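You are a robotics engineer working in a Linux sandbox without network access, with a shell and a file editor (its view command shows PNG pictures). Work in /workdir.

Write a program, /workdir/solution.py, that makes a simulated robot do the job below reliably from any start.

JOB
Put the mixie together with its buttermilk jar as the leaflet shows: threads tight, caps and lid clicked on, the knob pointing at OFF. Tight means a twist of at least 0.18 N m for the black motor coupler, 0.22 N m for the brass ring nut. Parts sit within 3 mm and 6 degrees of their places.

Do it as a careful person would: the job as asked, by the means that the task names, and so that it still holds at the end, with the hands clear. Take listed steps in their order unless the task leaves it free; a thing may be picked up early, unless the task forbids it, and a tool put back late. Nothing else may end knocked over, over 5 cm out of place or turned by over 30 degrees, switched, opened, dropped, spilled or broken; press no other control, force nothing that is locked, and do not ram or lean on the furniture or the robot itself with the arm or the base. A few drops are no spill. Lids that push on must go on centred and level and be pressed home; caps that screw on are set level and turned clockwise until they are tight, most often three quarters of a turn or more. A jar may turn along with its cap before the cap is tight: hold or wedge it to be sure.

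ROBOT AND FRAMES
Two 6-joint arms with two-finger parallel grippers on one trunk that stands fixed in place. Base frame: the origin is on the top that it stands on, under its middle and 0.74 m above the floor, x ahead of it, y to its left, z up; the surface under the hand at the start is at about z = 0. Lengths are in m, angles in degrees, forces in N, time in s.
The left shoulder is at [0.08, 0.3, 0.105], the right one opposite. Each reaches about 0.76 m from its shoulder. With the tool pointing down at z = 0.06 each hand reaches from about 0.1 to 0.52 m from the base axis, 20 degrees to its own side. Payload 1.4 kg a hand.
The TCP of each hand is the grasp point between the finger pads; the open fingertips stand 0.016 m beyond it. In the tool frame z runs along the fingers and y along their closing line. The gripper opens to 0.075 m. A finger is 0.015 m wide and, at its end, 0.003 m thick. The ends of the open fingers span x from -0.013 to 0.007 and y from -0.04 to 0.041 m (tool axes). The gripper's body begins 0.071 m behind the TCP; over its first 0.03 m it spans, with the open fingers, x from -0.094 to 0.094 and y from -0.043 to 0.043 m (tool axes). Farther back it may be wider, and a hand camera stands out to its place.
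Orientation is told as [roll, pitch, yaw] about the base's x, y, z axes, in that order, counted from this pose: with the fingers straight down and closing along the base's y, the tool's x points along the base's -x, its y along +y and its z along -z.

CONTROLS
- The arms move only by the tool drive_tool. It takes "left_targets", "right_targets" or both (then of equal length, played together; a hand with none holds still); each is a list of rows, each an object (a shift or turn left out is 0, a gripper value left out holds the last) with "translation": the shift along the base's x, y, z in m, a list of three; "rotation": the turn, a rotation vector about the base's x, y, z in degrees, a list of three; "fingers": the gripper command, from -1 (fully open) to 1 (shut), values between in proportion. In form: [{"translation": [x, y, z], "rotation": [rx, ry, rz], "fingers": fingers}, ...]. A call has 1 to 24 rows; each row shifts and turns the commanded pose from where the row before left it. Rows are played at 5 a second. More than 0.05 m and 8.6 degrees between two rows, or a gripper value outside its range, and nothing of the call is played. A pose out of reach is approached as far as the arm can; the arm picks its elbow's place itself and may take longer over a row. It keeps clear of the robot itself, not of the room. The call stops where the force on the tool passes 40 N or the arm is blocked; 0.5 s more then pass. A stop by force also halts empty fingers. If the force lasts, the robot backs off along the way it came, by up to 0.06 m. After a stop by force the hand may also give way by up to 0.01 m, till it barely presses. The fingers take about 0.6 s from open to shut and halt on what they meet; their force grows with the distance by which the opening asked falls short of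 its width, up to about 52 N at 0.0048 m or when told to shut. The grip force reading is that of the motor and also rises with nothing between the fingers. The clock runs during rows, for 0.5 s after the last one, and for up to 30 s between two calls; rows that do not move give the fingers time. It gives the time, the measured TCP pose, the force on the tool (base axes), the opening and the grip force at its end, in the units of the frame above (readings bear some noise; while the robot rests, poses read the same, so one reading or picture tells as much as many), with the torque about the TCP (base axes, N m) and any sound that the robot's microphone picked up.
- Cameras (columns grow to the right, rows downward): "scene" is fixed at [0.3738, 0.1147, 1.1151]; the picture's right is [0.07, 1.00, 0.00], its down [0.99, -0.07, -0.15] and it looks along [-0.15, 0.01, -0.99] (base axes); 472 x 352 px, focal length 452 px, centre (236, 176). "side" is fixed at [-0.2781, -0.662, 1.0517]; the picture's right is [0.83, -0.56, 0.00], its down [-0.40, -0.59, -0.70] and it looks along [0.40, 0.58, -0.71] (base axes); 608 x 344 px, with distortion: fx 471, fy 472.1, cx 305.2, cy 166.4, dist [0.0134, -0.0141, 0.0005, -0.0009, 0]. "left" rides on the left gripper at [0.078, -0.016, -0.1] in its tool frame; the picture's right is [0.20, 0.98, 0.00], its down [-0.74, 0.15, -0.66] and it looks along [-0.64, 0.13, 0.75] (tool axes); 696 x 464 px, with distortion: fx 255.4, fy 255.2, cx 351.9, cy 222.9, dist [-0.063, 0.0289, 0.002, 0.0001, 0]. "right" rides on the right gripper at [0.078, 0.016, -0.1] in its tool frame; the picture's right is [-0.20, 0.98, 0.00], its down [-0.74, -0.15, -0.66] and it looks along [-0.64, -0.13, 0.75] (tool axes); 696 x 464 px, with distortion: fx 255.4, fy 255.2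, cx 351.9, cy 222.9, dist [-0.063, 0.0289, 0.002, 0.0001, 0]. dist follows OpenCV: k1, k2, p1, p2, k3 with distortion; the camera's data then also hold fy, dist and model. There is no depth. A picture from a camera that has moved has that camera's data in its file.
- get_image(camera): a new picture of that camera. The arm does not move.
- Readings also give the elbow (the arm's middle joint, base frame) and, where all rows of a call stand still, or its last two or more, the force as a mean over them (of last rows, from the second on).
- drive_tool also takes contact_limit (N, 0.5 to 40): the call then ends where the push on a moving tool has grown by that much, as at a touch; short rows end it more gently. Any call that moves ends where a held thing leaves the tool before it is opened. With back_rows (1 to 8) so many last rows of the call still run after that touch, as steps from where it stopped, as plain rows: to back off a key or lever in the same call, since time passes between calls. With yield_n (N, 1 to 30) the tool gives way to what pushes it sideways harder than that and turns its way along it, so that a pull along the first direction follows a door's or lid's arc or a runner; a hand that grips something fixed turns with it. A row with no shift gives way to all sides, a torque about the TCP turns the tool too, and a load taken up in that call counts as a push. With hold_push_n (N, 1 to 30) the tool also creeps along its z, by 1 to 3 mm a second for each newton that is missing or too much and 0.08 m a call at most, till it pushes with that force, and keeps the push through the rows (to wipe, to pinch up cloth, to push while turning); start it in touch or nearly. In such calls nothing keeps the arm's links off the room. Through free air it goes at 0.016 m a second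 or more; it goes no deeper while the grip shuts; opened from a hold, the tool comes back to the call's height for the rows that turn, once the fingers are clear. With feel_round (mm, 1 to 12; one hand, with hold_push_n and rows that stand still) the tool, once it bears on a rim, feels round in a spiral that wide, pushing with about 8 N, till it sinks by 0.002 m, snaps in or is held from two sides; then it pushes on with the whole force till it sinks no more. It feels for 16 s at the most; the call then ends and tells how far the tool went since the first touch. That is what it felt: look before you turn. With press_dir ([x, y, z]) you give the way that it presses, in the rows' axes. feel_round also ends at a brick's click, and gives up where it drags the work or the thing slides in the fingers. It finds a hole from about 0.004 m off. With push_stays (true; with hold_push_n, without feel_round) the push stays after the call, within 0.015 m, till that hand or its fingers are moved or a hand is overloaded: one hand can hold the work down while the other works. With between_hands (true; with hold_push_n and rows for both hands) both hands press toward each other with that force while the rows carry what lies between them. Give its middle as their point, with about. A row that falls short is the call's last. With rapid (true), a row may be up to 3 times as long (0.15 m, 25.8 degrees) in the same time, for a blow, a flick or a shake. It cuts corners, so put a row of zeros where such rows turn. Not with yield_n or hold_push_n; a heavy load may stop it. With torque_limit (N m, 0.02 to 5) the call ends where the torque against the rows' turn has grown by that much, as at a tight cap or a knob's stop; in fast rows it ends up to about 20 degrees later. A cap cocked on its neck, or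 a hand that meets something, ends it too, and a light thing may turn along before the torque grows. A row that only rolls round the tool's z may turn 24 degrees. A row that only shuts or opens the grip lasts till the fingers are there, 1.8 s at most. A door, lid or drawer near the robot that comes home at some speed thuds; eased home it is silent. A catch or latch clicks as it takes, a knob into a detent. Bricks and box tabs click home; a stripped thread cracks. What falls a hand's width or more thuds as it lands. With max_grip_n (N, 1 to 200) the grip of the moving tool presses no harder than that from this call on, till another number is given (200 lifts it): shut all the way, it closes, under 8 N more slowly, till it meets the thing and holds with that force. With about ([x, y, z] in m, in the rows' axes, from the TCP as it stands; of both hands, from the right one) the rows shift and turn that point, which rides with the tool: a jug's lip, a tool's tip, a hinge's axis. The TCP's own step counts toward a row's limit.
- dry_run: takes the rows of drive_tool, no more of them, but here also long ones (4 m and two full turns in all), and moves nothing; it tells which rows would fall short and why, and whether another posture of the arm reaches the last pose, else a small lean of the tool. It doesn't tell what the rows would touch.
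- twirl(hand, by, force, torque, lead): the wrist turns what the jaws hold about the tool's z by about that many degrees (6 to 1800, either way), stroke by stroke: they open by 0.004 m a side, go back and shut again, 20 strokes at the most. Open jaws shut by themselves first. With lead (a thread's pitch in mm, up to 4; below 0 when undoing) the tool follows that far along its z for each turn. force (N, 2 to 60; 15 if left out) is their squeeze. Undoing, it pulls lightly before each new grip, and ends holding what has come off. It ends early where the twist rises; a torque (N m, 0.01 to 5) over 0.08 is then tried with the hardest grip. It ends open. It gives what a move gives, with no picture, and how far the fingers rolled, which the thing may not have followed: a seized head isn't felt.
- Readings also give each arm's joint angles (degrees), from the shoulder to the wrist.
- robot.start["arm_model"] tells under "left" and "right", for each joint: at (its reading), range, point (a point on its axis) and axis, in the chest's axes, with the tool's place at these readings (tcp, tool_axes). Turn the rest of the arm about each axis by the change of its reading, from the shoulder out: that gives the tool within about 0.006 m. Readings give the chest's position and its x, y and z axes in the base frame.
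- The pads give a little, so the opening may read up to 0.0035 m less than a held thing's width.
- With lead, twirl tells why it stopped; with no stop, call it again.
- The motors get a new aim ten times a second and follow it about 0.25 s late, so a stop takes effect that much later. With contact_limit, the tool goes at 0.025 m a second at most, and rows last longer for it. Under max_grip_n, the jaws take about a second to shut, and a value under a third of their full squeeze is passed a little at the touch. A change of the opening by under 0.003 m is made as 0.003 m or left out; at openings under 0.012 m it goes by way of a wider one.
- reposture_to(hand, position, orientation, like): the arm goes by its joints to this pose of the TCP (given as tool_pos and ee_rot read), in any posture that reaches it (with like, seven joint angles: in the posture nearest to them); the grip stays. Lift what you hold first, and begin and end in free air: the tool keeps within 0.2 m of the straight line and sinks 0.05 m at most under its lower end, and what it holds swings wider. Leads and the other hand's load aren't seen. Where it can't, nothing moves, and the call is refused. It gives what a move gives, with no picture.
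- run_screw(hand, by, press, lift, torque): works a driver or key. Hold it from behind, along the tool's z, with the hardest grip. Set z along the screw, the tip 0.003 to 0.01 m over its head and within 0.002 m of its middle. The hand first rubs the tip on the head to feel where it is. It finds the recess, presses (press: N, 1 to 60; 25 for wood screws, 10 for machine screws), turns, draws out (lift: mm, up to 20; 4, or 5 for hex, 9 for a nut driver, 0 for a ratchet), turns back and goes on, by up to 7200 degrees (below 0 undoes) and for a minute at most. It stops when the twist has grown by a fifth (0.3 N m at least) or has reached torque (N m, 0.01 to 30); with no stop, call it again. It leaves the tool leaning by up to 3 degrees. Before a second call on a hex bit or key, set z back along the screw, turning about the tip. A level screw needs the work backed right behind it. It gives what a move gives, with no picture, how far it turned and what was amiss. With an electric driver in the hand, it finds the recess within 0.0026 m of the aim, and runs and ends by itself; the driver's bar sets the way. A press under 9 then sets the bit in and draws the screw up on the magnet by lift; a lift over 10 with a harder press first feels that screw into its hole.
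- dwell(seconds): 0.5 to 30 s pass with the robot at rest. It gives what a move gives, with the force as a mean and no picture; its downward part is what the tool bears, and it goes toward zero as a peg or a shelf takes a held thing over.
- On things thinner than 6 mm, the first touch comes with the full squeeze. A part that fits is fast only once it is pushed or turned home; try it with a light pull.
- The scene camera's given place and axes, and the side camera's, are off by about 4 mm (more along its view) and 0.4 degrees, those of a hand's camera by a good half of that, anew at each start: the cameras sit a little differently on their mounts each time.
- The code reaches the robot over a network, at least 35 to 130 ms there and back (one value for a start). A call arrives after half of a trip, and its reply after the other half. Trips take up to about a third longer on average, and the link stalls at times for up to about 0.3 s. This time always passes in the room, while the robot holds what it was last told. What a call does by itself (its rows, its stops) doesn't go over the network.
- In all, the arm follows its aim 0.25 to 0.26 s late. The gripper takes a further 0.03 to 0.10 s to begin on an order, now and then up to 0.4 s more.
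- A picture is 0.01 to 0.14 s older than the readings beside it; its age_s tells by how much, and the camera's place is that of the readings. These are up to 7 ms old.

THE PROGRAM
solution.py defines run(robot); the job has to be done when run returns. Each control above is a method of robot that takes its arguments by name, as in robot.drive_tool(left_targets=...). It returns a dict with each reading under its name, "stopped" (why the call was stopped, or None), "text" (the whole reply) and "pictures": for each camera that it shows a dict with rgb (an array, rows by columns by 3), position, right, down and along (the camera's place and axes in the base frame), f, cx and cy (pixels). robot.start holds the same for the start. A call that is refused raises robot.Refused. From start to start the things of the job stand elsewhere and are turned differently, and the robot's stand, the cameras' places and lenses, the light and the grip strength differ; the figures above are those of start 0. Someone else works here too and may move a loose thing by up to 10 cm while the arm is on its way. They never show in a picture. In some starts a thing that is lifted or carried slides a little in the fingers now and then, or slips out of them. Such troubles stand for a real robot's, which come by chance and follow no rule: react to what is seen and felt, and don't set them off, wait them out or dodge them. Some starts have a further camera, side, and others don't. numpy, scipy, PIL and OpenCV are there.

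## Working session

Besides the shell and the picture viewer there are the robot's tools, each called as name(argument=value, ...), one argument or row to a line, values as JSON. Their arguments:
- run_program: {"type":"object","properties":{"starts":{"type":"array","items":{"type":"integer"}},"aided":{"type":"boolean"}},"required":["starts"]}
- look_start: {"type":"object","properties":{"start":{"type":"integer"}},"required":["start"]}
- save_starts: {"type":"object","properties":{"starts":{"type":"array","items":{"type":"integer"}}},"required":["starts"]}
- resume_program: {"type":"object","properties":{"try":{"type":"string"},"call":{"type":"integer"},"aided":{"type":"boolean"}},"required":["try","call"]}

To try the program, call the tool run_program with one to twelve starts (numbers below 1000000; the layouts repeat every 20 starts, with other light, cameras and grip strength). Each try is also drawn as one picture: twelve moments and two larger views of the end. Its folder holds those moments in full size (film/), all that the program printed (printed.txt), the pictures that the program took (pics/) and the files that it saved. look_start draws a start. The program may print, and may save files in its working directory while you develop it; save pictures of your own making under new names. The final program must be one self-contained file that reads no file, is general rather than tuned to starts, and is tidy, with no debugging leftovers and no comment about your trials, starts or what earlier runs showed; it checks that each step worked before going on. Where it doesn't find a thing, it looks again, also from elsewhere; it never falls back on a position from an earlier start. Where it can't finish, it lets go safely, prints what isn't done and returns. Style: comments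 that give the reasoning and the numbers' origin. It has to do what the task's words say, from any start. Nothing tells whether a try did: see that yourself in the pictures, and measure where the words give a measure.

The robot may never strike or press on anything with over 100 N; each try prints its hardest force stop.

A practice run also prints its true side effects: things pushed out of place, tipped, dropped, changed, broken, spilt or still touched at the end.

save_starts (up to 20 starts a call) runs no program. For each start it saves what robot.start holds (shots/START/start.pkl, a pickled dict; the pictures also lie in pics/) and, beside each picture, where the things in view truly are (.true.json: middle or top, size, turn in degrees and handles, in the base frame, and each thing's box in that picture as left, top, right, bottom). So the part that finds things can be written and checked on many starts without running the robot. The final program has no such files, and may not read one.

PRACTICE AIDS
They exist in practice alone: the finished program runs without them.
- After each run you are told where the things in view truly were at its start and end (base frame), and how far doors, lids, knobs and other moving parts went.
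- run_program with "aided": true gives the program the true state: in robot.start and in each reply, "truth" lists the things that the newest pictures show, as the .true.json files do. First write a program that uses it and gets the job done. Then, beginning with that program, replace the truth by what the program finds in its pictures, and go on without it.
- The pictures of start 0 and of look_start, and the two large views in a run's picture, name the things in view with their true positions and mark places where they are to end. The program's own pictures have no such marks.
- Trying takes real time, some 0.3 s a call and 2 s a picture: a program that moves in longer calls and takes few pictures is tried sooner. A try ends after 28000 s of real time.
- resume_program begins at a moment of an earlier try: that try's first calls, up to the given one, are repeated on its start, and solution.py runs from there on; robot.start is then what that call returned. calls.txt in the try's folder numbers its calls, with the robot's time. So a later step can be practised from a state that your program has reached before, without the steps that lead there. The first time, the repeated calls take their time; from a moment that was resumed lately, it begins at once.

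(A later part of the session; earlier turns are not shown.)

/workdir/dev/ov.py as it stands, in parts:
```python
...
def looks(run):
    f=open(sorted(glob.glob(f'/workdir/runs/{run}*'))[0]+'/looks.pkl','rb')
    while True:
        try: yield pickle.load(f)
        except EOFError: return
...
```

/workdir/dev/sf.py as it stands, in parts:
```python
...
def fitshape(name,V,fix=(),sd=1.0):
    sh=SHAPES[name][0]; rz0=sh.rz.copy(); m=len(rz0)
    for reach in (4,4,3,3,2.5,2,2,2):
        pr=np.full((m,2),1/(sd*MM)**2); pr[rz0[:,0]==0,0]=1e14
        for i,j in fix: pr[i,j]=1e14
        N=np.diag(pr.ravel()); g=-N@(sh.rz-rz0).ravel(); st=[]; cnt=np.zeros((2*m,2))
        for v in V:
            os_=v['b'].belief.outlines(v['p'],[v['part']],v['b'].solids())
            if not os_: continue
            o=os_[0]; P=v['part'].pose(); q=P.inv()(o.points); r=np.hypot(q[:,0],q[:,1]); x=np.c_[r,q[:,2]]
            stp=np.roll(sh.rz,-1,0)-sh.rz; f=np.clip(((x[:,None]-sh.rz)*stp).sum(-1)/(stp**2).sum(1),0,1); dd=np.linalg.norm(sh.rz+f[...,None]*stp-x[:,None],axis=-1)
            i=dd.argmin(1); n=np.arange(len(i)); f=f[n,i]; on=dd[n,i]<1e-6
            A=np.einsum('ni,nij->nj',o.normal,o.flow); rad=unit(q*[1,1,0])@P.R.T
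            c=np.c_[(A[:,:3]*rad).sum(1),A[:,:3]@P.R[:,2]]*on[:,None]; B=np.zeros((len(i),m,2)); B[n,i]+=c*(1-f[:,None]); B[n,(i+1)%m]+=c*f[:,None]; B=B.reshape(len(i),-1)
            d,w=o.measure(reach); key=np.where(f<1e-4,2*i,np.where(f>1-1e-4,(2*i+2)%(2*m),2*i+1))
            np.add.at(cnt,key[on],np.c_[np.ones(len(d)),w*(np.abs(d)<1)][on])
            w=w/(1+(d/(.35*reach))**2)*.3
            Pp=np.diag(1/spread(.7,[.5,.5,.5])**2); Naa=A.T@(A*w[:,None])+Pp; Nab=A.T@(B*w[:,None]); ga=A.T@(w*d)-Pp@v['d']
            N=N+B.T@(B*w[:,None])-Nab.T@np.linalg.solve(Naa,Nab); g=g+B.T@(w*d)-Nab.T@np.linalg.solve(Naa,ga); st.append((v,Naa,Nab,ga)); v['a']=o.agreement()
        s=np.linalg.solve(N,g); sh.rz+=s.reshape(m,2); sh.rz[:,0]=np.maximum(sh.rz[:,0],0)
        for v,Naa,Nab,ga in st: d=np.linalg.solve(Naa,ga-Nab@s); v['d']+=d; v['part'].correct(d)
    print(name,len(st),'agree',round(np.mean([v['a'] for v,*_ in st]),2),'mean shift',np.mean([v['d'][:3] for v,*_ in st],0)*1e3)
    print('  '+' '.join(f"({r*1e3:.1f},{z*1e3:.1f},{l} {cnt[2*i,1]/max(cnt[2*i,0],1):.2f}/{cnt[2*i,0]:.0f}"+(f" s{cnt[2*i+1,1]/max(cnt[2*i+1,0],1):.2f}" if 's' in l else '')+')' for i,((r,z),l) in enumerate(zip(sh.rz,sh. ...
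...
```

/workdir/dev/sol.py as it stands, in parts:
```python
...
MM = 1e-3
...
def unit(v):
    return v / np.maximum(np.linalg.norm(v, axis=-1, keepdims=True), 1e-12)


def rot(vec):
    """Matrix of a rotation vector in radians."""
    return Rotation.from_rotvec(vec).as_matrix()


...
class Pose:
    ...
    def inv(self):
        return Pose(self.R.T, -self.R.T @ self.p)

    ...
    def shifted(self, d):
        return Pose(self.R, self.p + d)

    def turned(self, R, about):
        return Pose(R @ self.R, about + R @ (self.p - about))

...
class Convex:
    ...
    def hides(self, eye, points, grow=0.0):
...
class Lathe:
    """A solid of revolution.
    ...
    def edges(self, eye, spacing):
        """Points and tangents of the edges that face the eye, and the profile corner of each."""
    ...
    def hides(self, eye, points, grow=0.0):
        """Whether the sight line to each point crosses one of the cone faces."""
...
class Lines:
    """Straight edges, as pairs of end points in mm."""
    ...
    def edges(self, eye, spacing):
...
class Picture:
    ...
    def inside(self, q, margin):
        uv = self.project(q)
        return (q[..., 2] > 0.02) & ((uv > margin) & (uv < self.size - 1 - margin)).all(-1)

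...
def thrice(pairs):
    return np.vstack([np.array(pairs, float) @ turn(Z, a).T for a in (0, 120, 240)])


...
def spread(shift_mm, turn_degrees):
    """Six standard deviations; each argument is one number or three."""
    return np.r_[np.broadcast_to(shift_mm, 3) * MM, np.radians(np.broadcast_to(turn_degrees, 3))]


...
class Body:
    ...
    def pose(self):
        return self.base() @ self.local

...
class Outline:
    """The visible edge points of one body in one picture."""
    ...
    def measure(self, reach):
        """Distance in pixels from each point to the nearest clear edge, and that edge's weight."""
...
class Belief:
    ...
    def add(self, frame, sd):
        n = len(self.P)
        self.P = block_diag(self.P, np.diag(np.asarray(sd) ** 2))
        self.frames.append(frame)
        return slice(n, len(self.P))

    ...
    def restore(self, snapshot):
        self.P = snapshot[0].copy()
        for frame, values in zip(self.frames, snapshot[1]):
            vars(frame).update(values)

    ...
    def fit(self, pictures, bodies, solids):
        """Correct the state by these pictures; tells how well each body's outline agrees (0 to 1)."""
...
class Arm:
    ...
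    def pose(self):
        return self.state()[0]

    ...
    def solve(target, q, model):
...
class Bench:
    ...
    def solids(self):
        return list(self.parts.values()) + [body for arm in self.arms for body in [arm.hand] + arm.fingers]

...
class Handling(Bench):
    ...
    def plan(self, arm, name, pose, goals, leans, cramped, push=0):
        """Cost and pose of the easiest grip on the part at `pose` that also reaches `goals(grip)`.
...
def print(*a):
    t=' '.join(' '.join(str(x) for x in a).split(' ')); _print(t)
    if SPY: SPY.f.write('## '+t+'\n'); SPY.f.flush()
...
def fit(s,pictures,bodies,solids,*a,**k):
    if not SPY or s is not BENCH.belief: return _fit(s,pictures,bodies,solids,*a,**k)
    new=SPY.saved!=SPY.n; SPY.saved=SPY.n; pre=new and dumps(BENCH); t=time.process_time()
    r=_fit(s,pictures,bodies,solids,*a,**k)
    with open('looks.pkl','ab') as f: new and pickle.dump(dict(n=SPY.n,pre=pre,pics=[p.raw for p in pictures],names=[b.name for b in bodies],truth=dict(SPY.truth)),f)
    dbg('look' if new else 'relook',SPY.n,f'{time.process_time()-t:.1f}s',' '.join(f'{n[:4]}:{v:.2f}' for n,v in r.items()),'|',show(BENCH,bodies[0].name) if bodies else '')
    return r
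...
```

resume_program(
  try="017_start9",
  call=684,
  aided=true,
)

```text
start 9: the program ran to its end; ended at 1368 s after 196 calls; force stops 0; side effects: none; picture: runs/018_start9/film.png
truly, at the start (base frame, m): mixie motor middle [0.277, 0.11, 0.059], turned -92.0 degrees; grey drip shield middle [0.242, -0.065, 0.008], turned -90.0 degrees; jar spindle middle [0.242, -0.225, 0.042], turned -90.0 degrees; black jar foot middle [0.227, 0.48, 0.037], turned -85.0 degrees; red seal middle [0.223, 0.304, 0.015], turned -85.0 degrees; steel mixie jar middle [0.396, 0.462, 0.038], turned -85.0 degrees; orange spacer middle [0.313, 0.311, 0.016], turned -85.0 degrees; wavy whipper middle [0.332, -0.16, 0.01], turned -90.0 degrees; black motor coupler middle [0.242, -0.145, 0.014], turned -90.0 degrees; brass ring nut middle [0.332, -0.07, 0.01], turned -90.0 degrees; blue spindle cap middle [0.332, -0.25, 0.013], turned -90.0 degrees; white jar lid middle [0.442, -0.11, 0.018], turned -90.0 degrees; red lid stopper middle [0.447, -0.26, 0.015], turned -90.0 degrees; speed knob middle [0.408, 0.318, 0.013], turned -85.0 degrees; teal tray middle [0.325, 0.412, 0.011], turned -85.0 degrees; dark green tray middle [0.357, -0.17, 0.007], turned -90.0 degrees
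truly, at the end (base frame, m): mixie motor middle [0.277, 0.11, 0.059], turned -92.0 degrees; black jar foot middle [0.306, 0.106, 0.133], turned 148.0 degrees; steel mixie jar middle [0.306, 0.087, 0.182], turned -92.0 degrees; blue spindle cap middle [0.307, 0.109, 0.194], turned -63.0 degrees; white jar lid middle [0.307, 0.108, 0.224], turned -80.0 degrees; red lid stopper middle [0.307, 0.108, 0.24], turned -37.0 degrees; speed knob middle [0.194, 0.113, 0.051], turned -92.0 degrees; dishcloth middle [0.156, -0.497, 0.019], its own corners [[0.114, -0.474, 0.001], [0.111, -0.553, 0.007], [0.253, -0.544, 0.002], [0.3, -0.422, 0.001]], 27% lying open; teal tray middle [0.325, 0.412, 0.011], turned -85.0 degrees; dark green tray middle [0.357, -0.17, 0.007], turned -90.0 degrees
cap the cap is not home
lid the lid is not home
stopper the stopper is not home
knob the knob is not home
real 772 cpu 44
```

```bash
cd /workdir; dev/lgs 018 | grep -v '^settle\|^relook' | sed -E 's/ (moto|spin|foot|jar|nut|spac|whip):[0-9.]*//g' | cut -c1-170 | awk '/^lower/{printf "%s; ", substr($0,7); next} {print}'; grep -o '| [^|]*\(heard\|sound\|click\|leant\|thud\)[^|]*' runs/018_start9/calls.log | sort | uniq -c; grep -i 'sound\|click' runs/018_start9/calls.log | head -5 | cut -c1-300
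```

```text
CHECKPOINT cap 684 t 0 real 0
grip cap left -64 36
look 689 cap:0.75 lid:0.96 stop:0.77 | cap [331.8 -250.1 3.6] tilt[-0 0] yaw 0.0 TRUE [332 -250 4] top 21 tilt 0 yaw 0.0
look 691 cap:0.63 lid:0.93 stop:0.80 | cap [331.8 -250.1 3.6] tilt[-0 0] yaw 0.0 TRUE [332 -250 4] top 21 tilt 0 yaw 0.0
look 694 cap:0.60 lid:0.90 stop:0.72 | cap [331.8 -250.1 3.6] tilt[-0 -0] yaw 0.0 TRUE [332 -250 4] top 21 tilt 0 yaw 0.0
look 702 cap:0.61 lid:0.96 stop:0.79 | tilt[-0.8 0.6] yaw -0.7 rel [36.6 -361 43.8] TRUE [332 -252 44] top 62 tilt 1 yaw 0.0
JUMP cap 1
look 704 cap:0.82 | tilt[0 -0.3] yaw 25.9 rel [2.1 -2.9 240.1] TRUE [310 106 239] top 256 tilt 0 yaw 26.0
look 708 cap:0.84 | tilt[0 -0.2] yaw 26.0 rel [2.8 -3.2 239.6] TRUE [310 106 239] top 256 tilt 0 yaw 26.0
look 711 cap:0.68 | tilt[0.7 -0.8] yaw 25.7 rel [0.4 -1 199.1] TRUE [308 108 198] top 216 tilt 1 yaw 26.0
look 717 cap:0.72 | tilt[0.2 0 ] yaw 25.4 rel [0.7 -0.7 199.2] TRUE [308 109 199] top 216 tilt 0 yaw 26.0
miss [0.2 -0 14.4]
CHECKPOINT cap over 717 t 1071.8 real 83
[-0.6 0.5 6.1] 0 30 [-0.2 -0.2 0.9] False; [0.4 -0.1 1.8] 0 30 [0.2 -1.2 1.9] False; [0.2 -0.2 1.8] 0 30 [1.1 -0.3 2.5] False; [-0.5 0.5 0.8] 4 30 [0 -0.8 5.9] False; [-0.7 0.8 0.1] 8 30 [-0.2 -1.2 11 ] False; [-2.1 1.7 -1.9] 12 30 [0.3 -0.6 13.4] False; [-3 2.3 -5.4] 16 30 [1.4 -1.3 18 ] False; look 729 cap:0.64 | tilt[-0.7 0.8] yaw 25.6 rel [0.1 -0.2 185 ] TRUE [308 109 185] top 202 tilt 0 yaw 26.0
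JUMP cap 1
CHECKPOINT cap down 729 t 1091.9 real 184
look 733 cap:0.82 | tilt[0.1 0.2] yaw 25.6 rel [0.2 -0 185.6] TRUE [308 109 185] top 202 tilt 0 yaw 26.0
HOME? cap [-0.4 0.1 0.9] 0.1 0
## cap the cap is not home
CHECKPOINT lid 733 t 1096.9 real 194
grip lid left -47 30
look 738 lid:0.65 stop:0.78 | lid [442.1 -110.1 3.7] tilt[-0.1 0 ] yaw 0.0 TRUE [442 -110 4] top 31 tilt 0 yaw 0.0
look 740 lid:0.64 stop:0.82 | lid [442.1 -110.1 3.8] tilt[-0.1 0 ] yaw 0.0 TRUE [442 -110 4] top 31 tilt 0 yaw 0.0
look 742 lid:0.69 stop:0.79 | lid [442.1 -110.1 3.8] tilt[-0.1 0 ] yaw 0.0 TRUE [442 -110 4] top 31 tilt 0 yaw 0.0
look 750 lid:0.64 stop:0.83 | tilt[-0.2 0.5] yaw 0.5 rel [141.9 -215.8 41.6] TRUE [441 -110 42] top 70 tilt 0 yaw 0.0
look 753 lid:0.57 | tilt[0.8 -0.4] yaw 10.0 rel [-1.2 -0 237.8] TRUE [306 109 237] top 267 tilt 1 yaw 9.0
look 757 lid:0.58 cap:0.56 | tilt[0.8 -0.5] yaw 9.9 rel [-1.3 0.1 237.8] TRUE [306 109 237] top 267 tilt 1 yaw 9.0
look 760 lid:0.58 | tilt[1.1 -0.7] yaw 9.9 rel [-1.4 0.2 220.6] TRUE [306 109 219] top 250 tilt 1 yaw 9.0
look 767 lid:0.57 | tilt[0.2 -0 ] yaw 10.2 rel [-0.7 0.4 220.4] TRUE [307 110 221] top 248 tilt 0 yaw 10.0
miss [0 0.3 9 ]
CHECKPOINT lid over 767 t 1158.6 real 282
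[0.1 -0 0.6] 0 30 [0.8 -0.2 1 ] False; [0.4 -0.2 -0.2] 0 30 [1.3 -0.3 2.2] False; [-0.4 0.2 -0.7] 4 30 [-0.3 -0.5 7.5] False; [-0.1 0.1 -1.6] 8 30 [0.4 0.1 11.6] False; [-0.8 0.5 -2.7] 12 30 [0.7 0.5 14.2] False; [-2.1 1.5 -4.7] 16 30 [0.6 -0.3 18.6] False; look 778 lid:0.52 | tilt[-0.5 0.8] yaw 10.8 rel [-0.3 -0.5 209.6] TRUE [307 109 210] top 237 tilt 0 yaw 10.0
JUMP lid 1
JUMP lid 2.5
CHECKPOINT lid down 778 t 1177.2 real 376
look 782 lid:0.49 | tilt[-0.1 0.2] yaw 10.8 rel [-0.5 -0.3 210 ] TRUE [307 109 210] top 237 tilt 0 yaw 10.0
HOME? lid [0.2 -0.7 -1.5] 0.2 0
## lid the lid is not home
CHECKPOINT stopper 782 t 1182.0 real 388
grip stopper right 6 36
look 784 stop:0.77 | stopper [447.2 -260.2 4.1] tilt[0 0] yaw 0.0 TRUE [447 -260 4] top 25 tilt 0 yaw 0.0
look 786 stop:0.78 | stopper [447.3 -260.2 4.1] tilt[0 0] yaw 0.0 TRUE [447 -260 4] top 25 tilt 0 yaw 0.0
look 788 stop:0.86 | stopper [447.3 -260.2 4.1] tilt[0 0] yaw 0.0 TRUE [447 -260 4] top 25 tilt 0 yaw 0.0
look 793 stop:0.83 | stopper [446.3 -261 32.6] tilt[0.9 0.1] yaw -0.2 TRUE [447 -261 33] top 55 tilt 0 yaw 0.0
look 798 stop:0.84 lid:0.52 | tilt[-2.1 -3.1] yaw 52.6 rel [2.2 -0.6 262.5] TRUE [309 107 261] top 285 tilt 5 yaw 53.0
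look 801 stop:0.82 lid:0.47 | tilt[-2 -3.1] yaw 52.6 rel [1.7 -1.2 262.5] TRUE [308 107 261] top 285 tilt 5 yaw 53.0
look 804 stop:0.82 lid:0.52 | tilt[-0.6 -1 ] yaw 52.8 rel [-1 -0.8 242.4] TRUE [306 108 242] top 264 tilt 2 yaw 53.0
look 810 stop:0.81 lid:0.52 | tilt[0.1 0.1] yaw 52.9 rel [-1.4 -0.2 242.1] TRUE [306 109 242] top 263 tilt 1 yaw 53.0
miss [-0.7 -0.1 12.5]
look 814 stop:0.83 lid:0.52 | tilt[0.1 0.1] yaw 52.9 rel [-0.4 -0.3 241.1] TRUE [307 109 241] top 262 tilt 1 yaw 53.0
miss [0.4 -0.3 11.6]
CHECKPOINT stopper over 814 t 1240.8 real 468
[0.5 0.4 5.1] 0 27 [0.6 2.8 2.5] False; [0.2 0.1 1.4] 0 27 [1.1 1.7 2.6] False; [0.3 0.3 1.4] 0 27 [0.4 0.4 1.3] False; [-0.4 -0.5 -0.1] 4 27 [0.4 2.4 5.6] False; [-0.6 -1.8 -1.2] 8 27 [0.7 1.5 9.8] False; [-1.2 -2.6 -2.2] 12 27 [-0.3 0.4 13.1] False; [-2 -3.4 -4.3] 16 27 [-0.7 0 14.5] False; [-2.2 -3.7 -8.1] 20 27 [-0.7 -0.7 19.1] False; look 827 stop:0.85 lid:0.56 | tilt[-0.5 -0.9] yaw 53.4 rel [-0.7 -0.3 229.6] TRUE [307 108 229] top 251 tilt 0 yaw 53.0
CHECKPOINT stopper down 827 t 1263.0 real 571
look 831 stop:0.78 lid:0.52 | tilt[0.6 -0.1] yaw 53.4 rel [-0.8 -0.2 229.4] TRUE [307 108 230] top 251 tilt 0 yaw 53.0
HOME? stopper [0 0.1 -0.1] 0.6 0
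## stopper the stopper is not home
CHECKPOINT knob 831 t 1267.6 real 583
grip knob left -12 36
look 833 knob:0.87 | knob [407.5 318.5 4 ] tilt[0 -0] yaw 4.1 TRUE [407 318 4] top 22 tilt 0 yaw 5.0
look 835 knob:0.83 | knob [407.5 318.5 4 ] tilt[0 -0] yaw 4.2 TRUE [407 318 4] top 22 tilt 0 yaw 5.0
look 837 knob:0.80 | knob [407.5 318.4 4 ] tilt[0 -0] yaw 4.2 TRUE [407 318 4] top 22 tilt 0 yaw 5.0
look 841 knob:0.75 | knob [405.5 318.6 32.5] tilt[1 -0] yaw 4.2 TRUE [406 318 33] top 52 tilt 1 yaw 4.0
look 845 knob:0.59 | tilt[0.6 -0.3] yaw -2.0 rel [-112.5 2.3 75.3] TRUE [195 115 75] top 93 tilt 0 yaw -2.0
look 849 knob:0.57 seal:0.13 | tilt[0.7 -0.4] yaw -2.1 rel [-113 2.4 75.2] TRUE [195 115 75] top 93 tilt 0 yaw -2.0
look 852 knob:0.73 seal:0.06 | tilt[0.4 -0.1] yaw -2.1 rel [-112.2 1.2 59.1] TRUE [195 114 59] top 77 tilt 0 yaw -2.0
look 856 knob:0.73 seal:0.12 | tilt[0.1 0.2] yaw -2.0 rel [-111.8 -0.2 56.4] TRUE [196 112 56] top 75 tilt 1 yaw -2.0
miss [0.2 -0.2 15.4]
CHECKPOINT knob over 856 t 1319.5 real 655
[0.2 0.1 9.9] 0 30 [-1.1 -0.3 3.1] False; [0.4 0.5 9.6] 0 30 [-2.5 1.2 8.1] False; [-0.1 -0.1 2.9] 0 30 [-1.3 -0.3 5 ] False; [-0.7 0.2 2 ] 4 30 [-1.3 1.3 10.7] False; [-1.4 0.3 1.1] 8 30 [-1.7 0.6 13.8] False; [-2.3 0.8 -0.8] 12 30 [-1.2 2.3 16.8] False; [-3.7 1.9 -2.9] 16 30 [-3 1.5 19.7] False; [-4.9 3.8 -5.1] 20 30 [-6.7 3.3 25.4] False; look 869 knob:0.67 seal:0.11 | tilt[0 0.3] yaw -2.0 rel [-112.9 -0.7 41.8] TRUE [194 113 42] top 60 tilt 0 yaw -3.0
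CHECKPOINT knob down 869 t 1341.1 real 746
look 873 knob:0.77 seal:0.31 | tilt[0.8 0.4] yaw -2.5 rel [-113.2 -1.4 42.3] TRUE [194 113 42] top 60 tilt 0 yaw -2.0
HOME? knob [-1.3 -1.4 1.3] 0.7 -0.1
## knob the knob is not home
CHECKPOINT end 873 t 1347.0 real 757
## real 772 cpu 44
```

```bash
cd /workdir; for r in "720 727" "817 825" "860 867"; do A=1 dev/lg 018 $r 200 | grep -v '^#'; done; python3 - <<'E'
import pickle
s=pickle.load(open('/workdir/shots/9/start.pkl','rb')); print(s.keys())
E
python3 dev/ov.py 018 717,729 cap 25 rL; cp pics/o.png /tmp/1.png; python3 dev/ov.py 018 814,827 stopper 25 rR; cp pics/o.png /tmp/2.png;  python3 dev/ov.py 018 767,778 lid 70 R; cp pics/o.png /tmp/3.png; python3 dev/ov.py 018 849,873 knob 35 o; python3 -c "
import cv2,numpy as np
r=cv2.imread
cv2.imwrite('pics/o.png',np.vstack([np.hstack([r('/tmp/1.png'),r('/tmp/2.png')]),r('/tmp/3.png'),r('pics/o.png')]))"
```

```text
720 t1077.7 drive l n5 [0. 0. -2.1] [0. -0. 0.1] -> [301.4 111. 207.3] [-0.1 -38.5 -39.0] F[1.1 -0.3 2.5] T[0.05 0.02 -0.04] g20.7/35.5
721 t1080.2 drive l n9 [-9.4 7.3 -11.6] [2.9 3.7 -0.] -> [300.8 111.7 206.6] [-0.3 -37.8 -38.9] F[0.6 -0.9 5.5] T[-0.01 0.05 -0.01] g20.7/36.2
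722 t1081.8 drive l n5 [-0.4 0.3 -4.9] [-0. 0. -0.] -> [301. 111.9 206.3] [-0.3 -38.2 -38.9] F[0.0 -0.8 5.9] T[0.02 0.07 -0.01] g20.7/35.7
723 t1085.1 drive l n13 [0.5 -0.1 4.1] [0.1 -0.1 -0.2] -> [301.5 112.3 206.7] [-0.4 -37.7 -38.8] F[0.4 -0.7 4.3] T[-0.03 -0.04 0.02] g20.7/36.1
724 t1086.7 drive l n5 [-10.7 8.7 -18.3] [3. 3.7 0.] -> [301.2 112.6 205.7] [-0.3 -37.8 -38.8] F[-0.2 -1.2 11.0] T[0.04 0.02 0.01] g20.7/35.5
725 t1088.4 drive l n5 [-11.2 8.8 -13.8] [2.9 3.7 0.1] -> [299.7 113.2 203.7] [-0.3 -37.6 -38.9] F[0.3 -0.6 13.4] T[0.09 -0.01 0.03] g20.7/35.5 heard: snap
726 t1090.0 drive l n5 [-11.9 9.3 -13.5] [2.9 3.7 -0.] -> [299. 113.7 200.] [-0.3 -37.1 -38.9] F[1.4 -1.3 18.0] T[0.06 0.07 0.0] g20.7/35.9
727 t1091.9 drive l n6 [43.4 -34.1 55.] [-11.7 -14.9 -0.1] -> [301.2 111.7 205.7] [-0.3 -38.7 -38.7] F[-1.2 0.5 0.4] T[0.06 0.06 0.0] g20.7/35.9
817 t1247.0 drive r n5 [-0.1 0.1 -2.6] [-0. 0. -0.] -> [299.8 104.8 262.3] [2.7 -38.9 55.6] F[0.4 0.4 1.3] T[-0.07 0.02 -0.02] g30.7/35.7
818 t1249.5 drive r n9 [-4.3 -7.7 -17.6] [-4.5 2.7 -0.2] -> [299.4 104. 261.] [2.7 -38.3 55.8] F[0.0 -0.4 3.9] T[0.02 0.02 0.04] g30.7/35.8
819 t1251.1 drive r n5 [-0.1 -0.5 -5.] [-0. 0. 0.2] -> [299.4 103.8 260.8] [2.8 -38.9 55.8] F[0.4 2.4 5.6] T[-0.09 0.05 -0.03] g30.7/36.0
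820 t1254.6 drive r n14 [0.4 0.3 3.5] [0.1 0.1 -0.1] -> [299.9 103.1 261.1] [2.5 -38.3 56.0] F[-0.3 1.1 5.8] T[-0.08 0.03 -0.02] g30.7/35.9
821 t1256.2 drive r n5 [-5.5 -9.6 -23.2] [-4.5 2.6 0.1] -> [299.4 102.5 259.7] [2.6 -38.8 56.1] F[0.7 1.5 9.8] T[-0.07 0.01 -0.05] g30.7/36.5
822 t1257.9 drive r n5 [-5.8 -10.4 -19.9] [-4.5 2.7 0.1] -> [298.8 102. 258.2] [2.5 -38.4 56.2] F[-0.3 0.4 13.1] T[-0.02 0.02 0.03] g30.7/36.1
823 t1259.5 drive r n5 [-6.4 -11.1 -17.7] [-4.5 2.6 0.] -> [298.3 101.1 256.6] [2.7 -38.1 56.2] F[-0.7 0.0 14.5] T[0.01 -0.07 -0.02] g30.7/36.3
824 t1261.2 drive r n5 [-7. -12.1 -17.1] [-4.5 2.7 0.1] -> [298. 101. 252.8] [2.6 -37.9 56.3] F[-0.7 -0.7 19.1] T[0.02 -0.03 0.0] g30.7/35.4 heard: snap
825 t1263.0 drive r n6 [29.2 50.8 91.4] [22.5 -13.2 0.1] -> [298.9 103.7 260.5] [2.7 -39.6 56.2] F[-1.0 -1.6 0.7] T[-0.09 0.14 0.02] g30.7/35.4
860 t1327.9 drive l n5 [6.9 -9.9 0.8] [-2.9 -2.1 0.5] -> [185. 110. 69.7] [-1.6 -37.1 -18.4] F[-1.3 -0.3 5.0] T[0.09 0.11 0.0] g34.8/36.0
861 t1331.0 drive l n12 [-7.1 9.9 -7.2] [2.8 2.1 -0.7] -> [184. 110.3 69.2] [-1.7 -37.0 -18.5] F[-0.1 -1.0 5.3] T[0.09 0.08 -0.03] g34.8/35.9
862 t1332.6 drive l n5 [-0.3 0.4 -5.2] [0.1 0.1 -0.] -> [184.5 110.4 68.9] [-1.8 -37.1 -18.5] F[-1.3 1.3 10.7] T[0.16 0.12 0.0] g34.8/35.7
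863 t1334.3 drive l n5 [-7.5 10.9 -10.1] [2.9 2.2 -0.4] -> [183.5 110.4 67.7] [-1.8 -36.9 -18.4] F[-1.7 0.6 13.8] T[0.11 0.06 -0.04] g34.8/35.7
864 t1335.9 drive l n5 [-7.7 11.4 -9.8] [2.9 2.2 -0.4] -> [182.7 110.7 65.8] [-1.5 -36.5 -18.8] F[-1.2 2.3 16.8] T[0.06 0.01 -0.02] g34.8/36.1
865 t1337.6 drive l n5 [-8. 11.9 -9.8] [2.9 2.2 -0.3] -> [181.4 111.7 63.8] [-1.4 -36.2 -19.0] F[-3.0 1.5 19.7] T[0.42 -0.14 0.2] g34.8/36.1 heard: snap
866 t1339.2 drive l n5 [-8.1 12.3 -9.] [2.9 2.2 -0.2] -> [180.4 113.5 61.6] [-1.1 -35.8 -19.2] F[-6.7 3.3 25.4] T[0.27 -0.19 0.25] g34.8/36.5
867 t1341.1 drive l n6 [38.6 -56.9 45.7] [-14.4 -11. 1.8] -> [184.5 110.5 68.2] [-1.9 -37.6 -18.1] F[-2.7 3.7 7.8] T[0.27 0.15 0.11] g34.8/36.4
dict_keys(['stopped', 'text', 'time', 'left_tool_pos', 'left_ee_rot', 'left_wrist_force', 'left_ft_torque', 'left_finger_gap', 'left_grip_force', 'left_joint angles', 'left_elbow', 'right_tool_pos', 'right_ee_rot', 'right_wrist_force', 'right_ft_torque', 'right_finger_gap', 'right_grip_force', 'right_joint angles', 'right_elbow', 'chest position', 'chest axes', 'pictures', 'arm_model'])
717 {'cap': 0.72, 'motor': 0.73, 'spindle': 0.57, 'foot': 0.57, 'jar': 0.49, 'whipper': 0.48, 'finger': 0.89} cap [308.3 109.  199.1] tilt[0.2 0. ] yaw 25.4 rel [  0.7  -0.7 199.2]
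729 {'motor': 0.7, 'foot': 0.57, 'jar': 0.4, 'finger': 0.9, 'cap': 0.64, 'whipper': 0.49} cap [307.7 109.5 185. ] tilt[-0.7  0.8] yaw 25.6 rel [  0.1  -0.2 185. ]
814 {'stopper': 0.83, 'jar': 0.7, 'lid': 0.52, 'finger': 0.9, 'motor': 0.75, 'foot': 0.45} stopper [307.3 109.6 241.1] tilt[0.1 0.1] yaw 52.9 rel [ -0.4  -0.3 241.1]
827 {'stopper': 0.85, 'foot': 0.34, 'jar': 0.65, 'lid': 0.56, 'finger': 0.9, 'motor': 0.73} stopper [307.  109.6 229.6] tilt[-0.5 -0.9] yaw 53.4 rel [ -0.7  -0.3 229.6]
767 {'lid': 0.57, 'motor': 0.77, 'foot': 0.45, 'jar': 0.49, 'whipper': 0.56, 'finger': 0.88} lid [306.9 110.2 220.4] tilt[ 0.2 -0. ] yaw 10.2 rel [ -0.7   0.4 220.4]
778 {'lid': 0.52, 'motor': 0.75, 'foot': 0.46, 'jar': 0.63, 'finger': 0.88} lid [307.4 109.3 209.5] tilt[-0.5  0.8] yaw 10.8 rel [ -0.3  -0.5 209.6]
849 {'knob': 0.57, 'motor': 0.7, 'foot': 0.46, 'jar': 0.31, 'finger': 0.85, 'seal': 0.13} knob [194.6 115.8  75.3] tilt[ 0.7 -0.4] yaw -2.1 rel [-113.     2.4   75.2]
873 {'knob': 0.77, 'motor': 0.62, 'foot': 0.59, 'seal': 0.31, 'jar': 0.2, 'finger': 0.86} knob [194.4 112.9  42.6] tilt[0.8 0.4] yaw -2.5 rel [-113.2   -1.4   42.3]
```

View /workdir/pics/o.png

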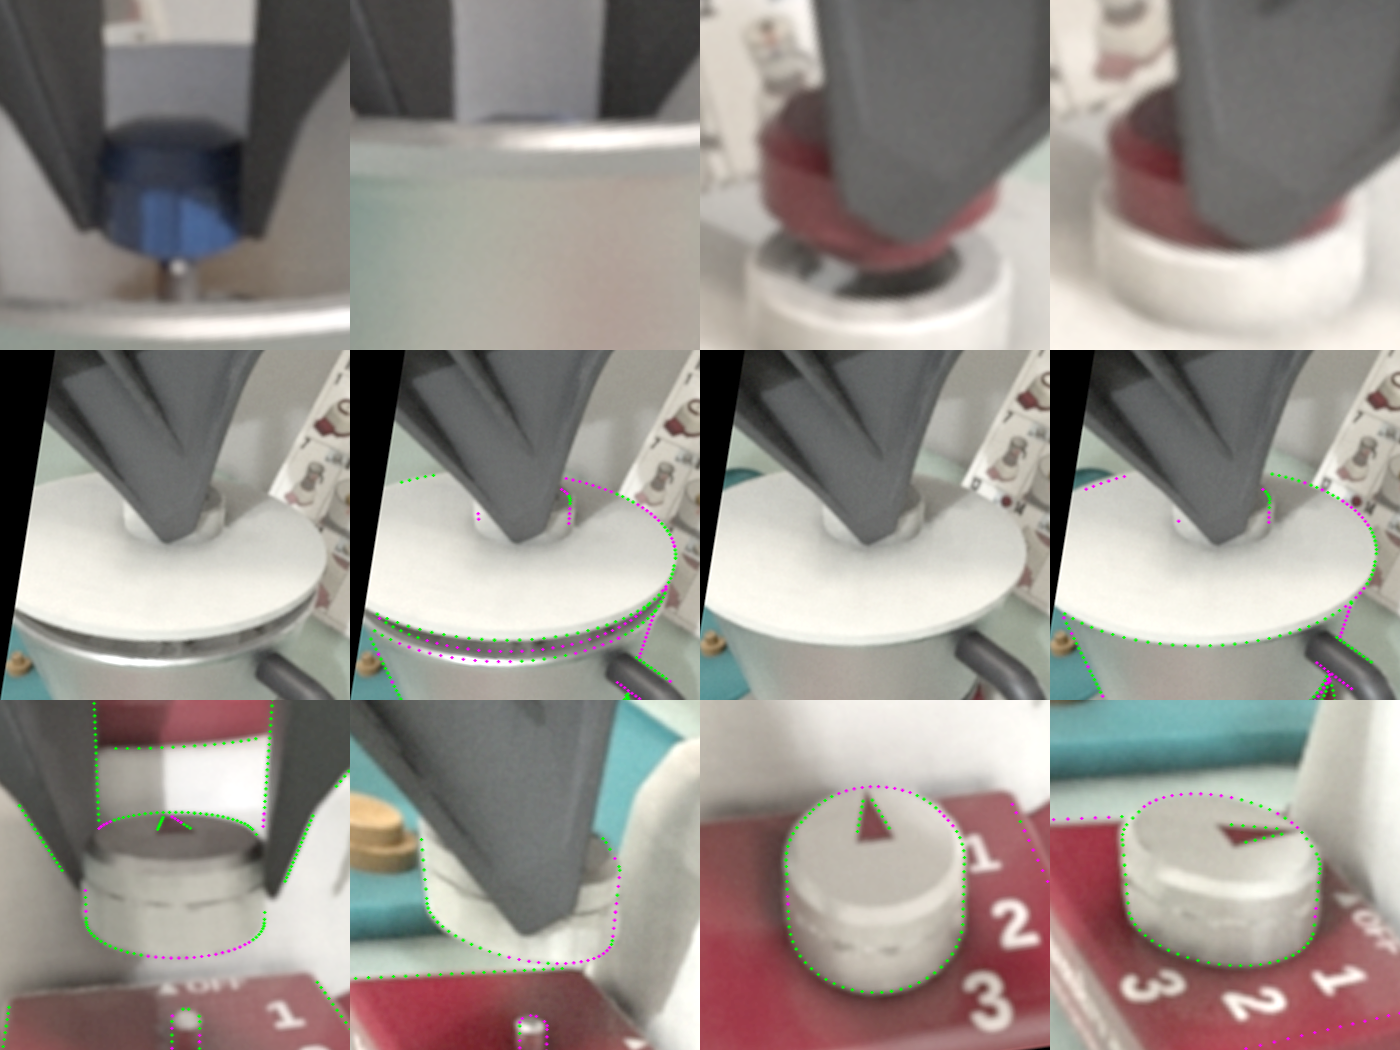

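```bash
cd /workdir
grep heard runs/01[4678]*/calls.log | sed -E 's/drive.*F\[/F[/' ; python3 dev/sf.py lid,stopper,knob,cap,jar 018 
cat > dev/mf.py <<'E'
from sf import *
P0=dict(r1=55.8,z1=111.8,r2=54.1,zt=113.8,r3=47.9,r4=46.5,z4=111,sa=6.1,sb=6.8,pw=40,pz=41,px=-141.5,kx=-113,kr=3,kt=52)
def mk(d):
    g=type('o',(),d)
    return [(Lathe([(0, 90, '-'), (g.r1, 90, '-'), (g.r1, 100, 'cs'), (g.r1, g.z1, 'o'), (g.r2, g.zt, 'o'),(g.r3, g.zt, 'o'), (g.r4, g.z4, 'o'), (g.r4, 100, 'c'), (0, 100, '-')]),Pose()),
     (Lines(thrice([[(48, s * g.sa, g.zt), (53.5, s * g.sb, g.zt)] for s in (1, -1)])),Pose()),
     (Lines([[(-138, s * g.pw, g.pz), (-84, s * g.pw, g.pz)] for s in (1, -1)]),Pose()),
     (Lathe([(0, 0, '-'), (g.kr, 0, '-s'), (g.kr, g.kt-43, 'o'), (g.kr-1, g.kt-42, 'o'), (0, g.kt-42, '-')]),Pose(None, np.array([g.kx, 0, 42]) * MM))]
V=[]
for r,ns in (('018',(845,849,852,856)),('009',None),('010',None),('011',None),('012',None),('017',(699,703,710,712))):
    L=[e for e in looks(r) if 'motor' in e['names'] and (ns is None or e['n'] in ns)]
    for e in L[::1+len(L)//7]:
        try: b,pics=restore(e)
        except Exception: continue
        b.belief.fit(pics,[b.parts[n] for n in e['names']],b.solids())
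        for p in pics: V.append(dict(b=b,p=p,pose=b.parts['motor'].pose(),d=np.zeros(6),g=(r,e['n'])))
def pts(d,v):
    out=[]; cam=v['p'].camera.pose()
    for k,(sh,off) in enumerate(mk(d)):
        f=v['pose']@off; p,t,c=sh.edges(f.inv()(cam.p),(.6 if k==3 else 1.7)*MM); out.append(np.c_[f(p),t@f.R.T,np.full(len(p),k)])
    return np.vstack(out)
d=dict(P0); K=list(d)
for reach in (4,3,3,2.5,2,2):
    N=np.eye(len(K)); g=-np.array([d[k]-P0[k] for k in K]); st=[]; ag=np.zeros((4,2))
    for v in V:
        R=pts(d,v); D=[]
        for k in K:
            R2=pts({**d,k:d[k]+1e-3},v); D.append((R2-R)[:,:3]/1e-3 if R2.shape==R.shape else 0*R[:,:3])
        cam=v['p'].camera.pose(); ok=v['p'].inside(cam.inv()(R[:,:3]),5)
        for s in v['b'].solids(): ok&=~s.hides(cam.p,R[:,:3]+unit(cam.p-R[:,:3])*.006*(s.name=='motor'),0 if s.name=='motor' else .0015)
        loc=v['pose'].inv(); ok&=(R[:,6]!=2)|(np.sign(loc(R[:,:3])[:,1])*loc(cam.p)[1]<.04)
        if ok.sum()<20: continue
        o=Outline(v['b'].parts['motor'],v['p'],R[ok,:3],R[ok,3:6]); A=np.einsum('ni,nij->nj',o.normal,o.flow)[:,:3]
        B=np.einsum('ni,kni->nk',A,np.array(D)[:,ok]); A=np.c_[A,np.cross(R[ok,:3]-v['pose'](.1*Z),A)]
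        x,w=o.measure(reach); np.add.at(ag,R[ok,6].astype(int),np.c_[w*0+1,w*(abs(x)<1)]); w=w/(1+(x/(.35*reach))**2)*.3
        Pp=np.diag(1/spread(.4,[.15,.15,.5])**2); Naa=A.T@(A*w[:,None])+Pp; Nab=A.T@(B*w[:,None]); ga=A.T@(w*x)-Pp@v['d']
        N=N+B.T@(B*w[:,None])-Nab.T@np.linalg.solve(Naa,Nab); g=g+B.T@(w*x)-Nab.T@np.linalg.solve(Naa,ga); st.append((v,Naa,Nab,ga))
    s=np.linalg.solve(N,g)
    for k,x in zip(K,s): d[k]+=x
    for v,Naa,Nab,ga in st: x=np.linalg.solve(Naa,ga-Nab@s); v['d']+=x; v['pose']=v['pose'].turned(rot(x[3:]),v['pose'](.1*Z)).shifted(x[:3])
print(len(st),{k:f'{d[k]:.1f}±{e:.1f}' for k,e in zip(K,np.sqrt(np.diag(np.linalg.inv(N))))},ag[:,0],ag[:,1]/ag[:,0]*100)
E
cd dev; python3 mf.py
```

```text
runs/018_start9/calls.log:725 t1088.4 F[0.3 -0.6 13.4] T[0.09 -0.01 0.03] g20.7/35.5 heard: snap
runs/018_start9/calls.log:775 t1175.4 F[0.6 -0.3 18.6] T[-0.14 0.35 -0.07] g34.0/46.3 heard: snap
runs/018_start9/calls.log:824 t1261.2 F[-0.7 -0.7 19.1] T[0.02 -0.03 0.0] g30.7/35.4 heard: snap
runs/018_start9/calls.log:865 t1337.6 F[-3.0 1.5 19.7] T[0.42 -0.14 0.2] g34.8/36.1 heard: snap
lid 32 agree 0.67 mean shift [0.  0.1 0. ]
  (62.0,6.2,os 0.79/922 s0.72) (62.2,10.2,o 0.67/1632) (18.4,15.2,-s 0.00/0 s0.50) (17.4,27.0,o 0.50/577) (11.5,27.3,c 0.64/804)
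stopper 21 agree 0.82 mean shift [-0. -0.  0.]
  (9.5,0.5,os 0.88/274 s0.76) (15.6,7.5,os 0.85/516 s0.89) (15.8,17.7,os 0.91/82 s0.92) (13.0,20.9,c 0.77/876)
knob 15 agree 0.76 mean shift [ 0. -0. -0.]
  (18.3,0.3,os 0.79/504 s0.80) (18.3,15.2,os 0.80/78 s0.83) (16.0,17.7,o 0.74/315)
cap 14 agree 0.75 mean shift [-0. -0. -0.]
  (10.9,0.8,os 0.84/204 s0.76) (11.3,9.0,os 0.69/31 s0.89) (9.4,15.0,c 0.68/347)
jar 26 agree 0.55 mean shift [ 0.3  0.1 -0.1]
  (14.9,1.8,o 0.00/0) (50.0,1.0,os 0.62/487 s0.53) (60.2,65.7,o 0.56/852) (58.1,66.5,o 0.90/40) (56.5,66.9,c 0.71/1012) (15.2,4.3,o 0.00/0)
45 {'r1': '55.7±0.0', 'z1': '112.0±0.0', 'r2': '54.0±0.2', 'zt': '113.9±0.1', 'r3': '47.9±0.1', 'r4': '46.8±0.1', 'z4': '111.9±0.2', 'sa': '6.5±0.2', 'sb': '7.4±0.2', 'pw': '40.3±0.2', 'pz': '41.0±0.3', 'px': '-141.5±1.0', 'kx': '-113.1±0.1', 'kr': '2.8±0.1', 'kt': '51.8±0.3'} [5677.  451.  598.  445.] [74.1 64.4 83.6 73.7]
```

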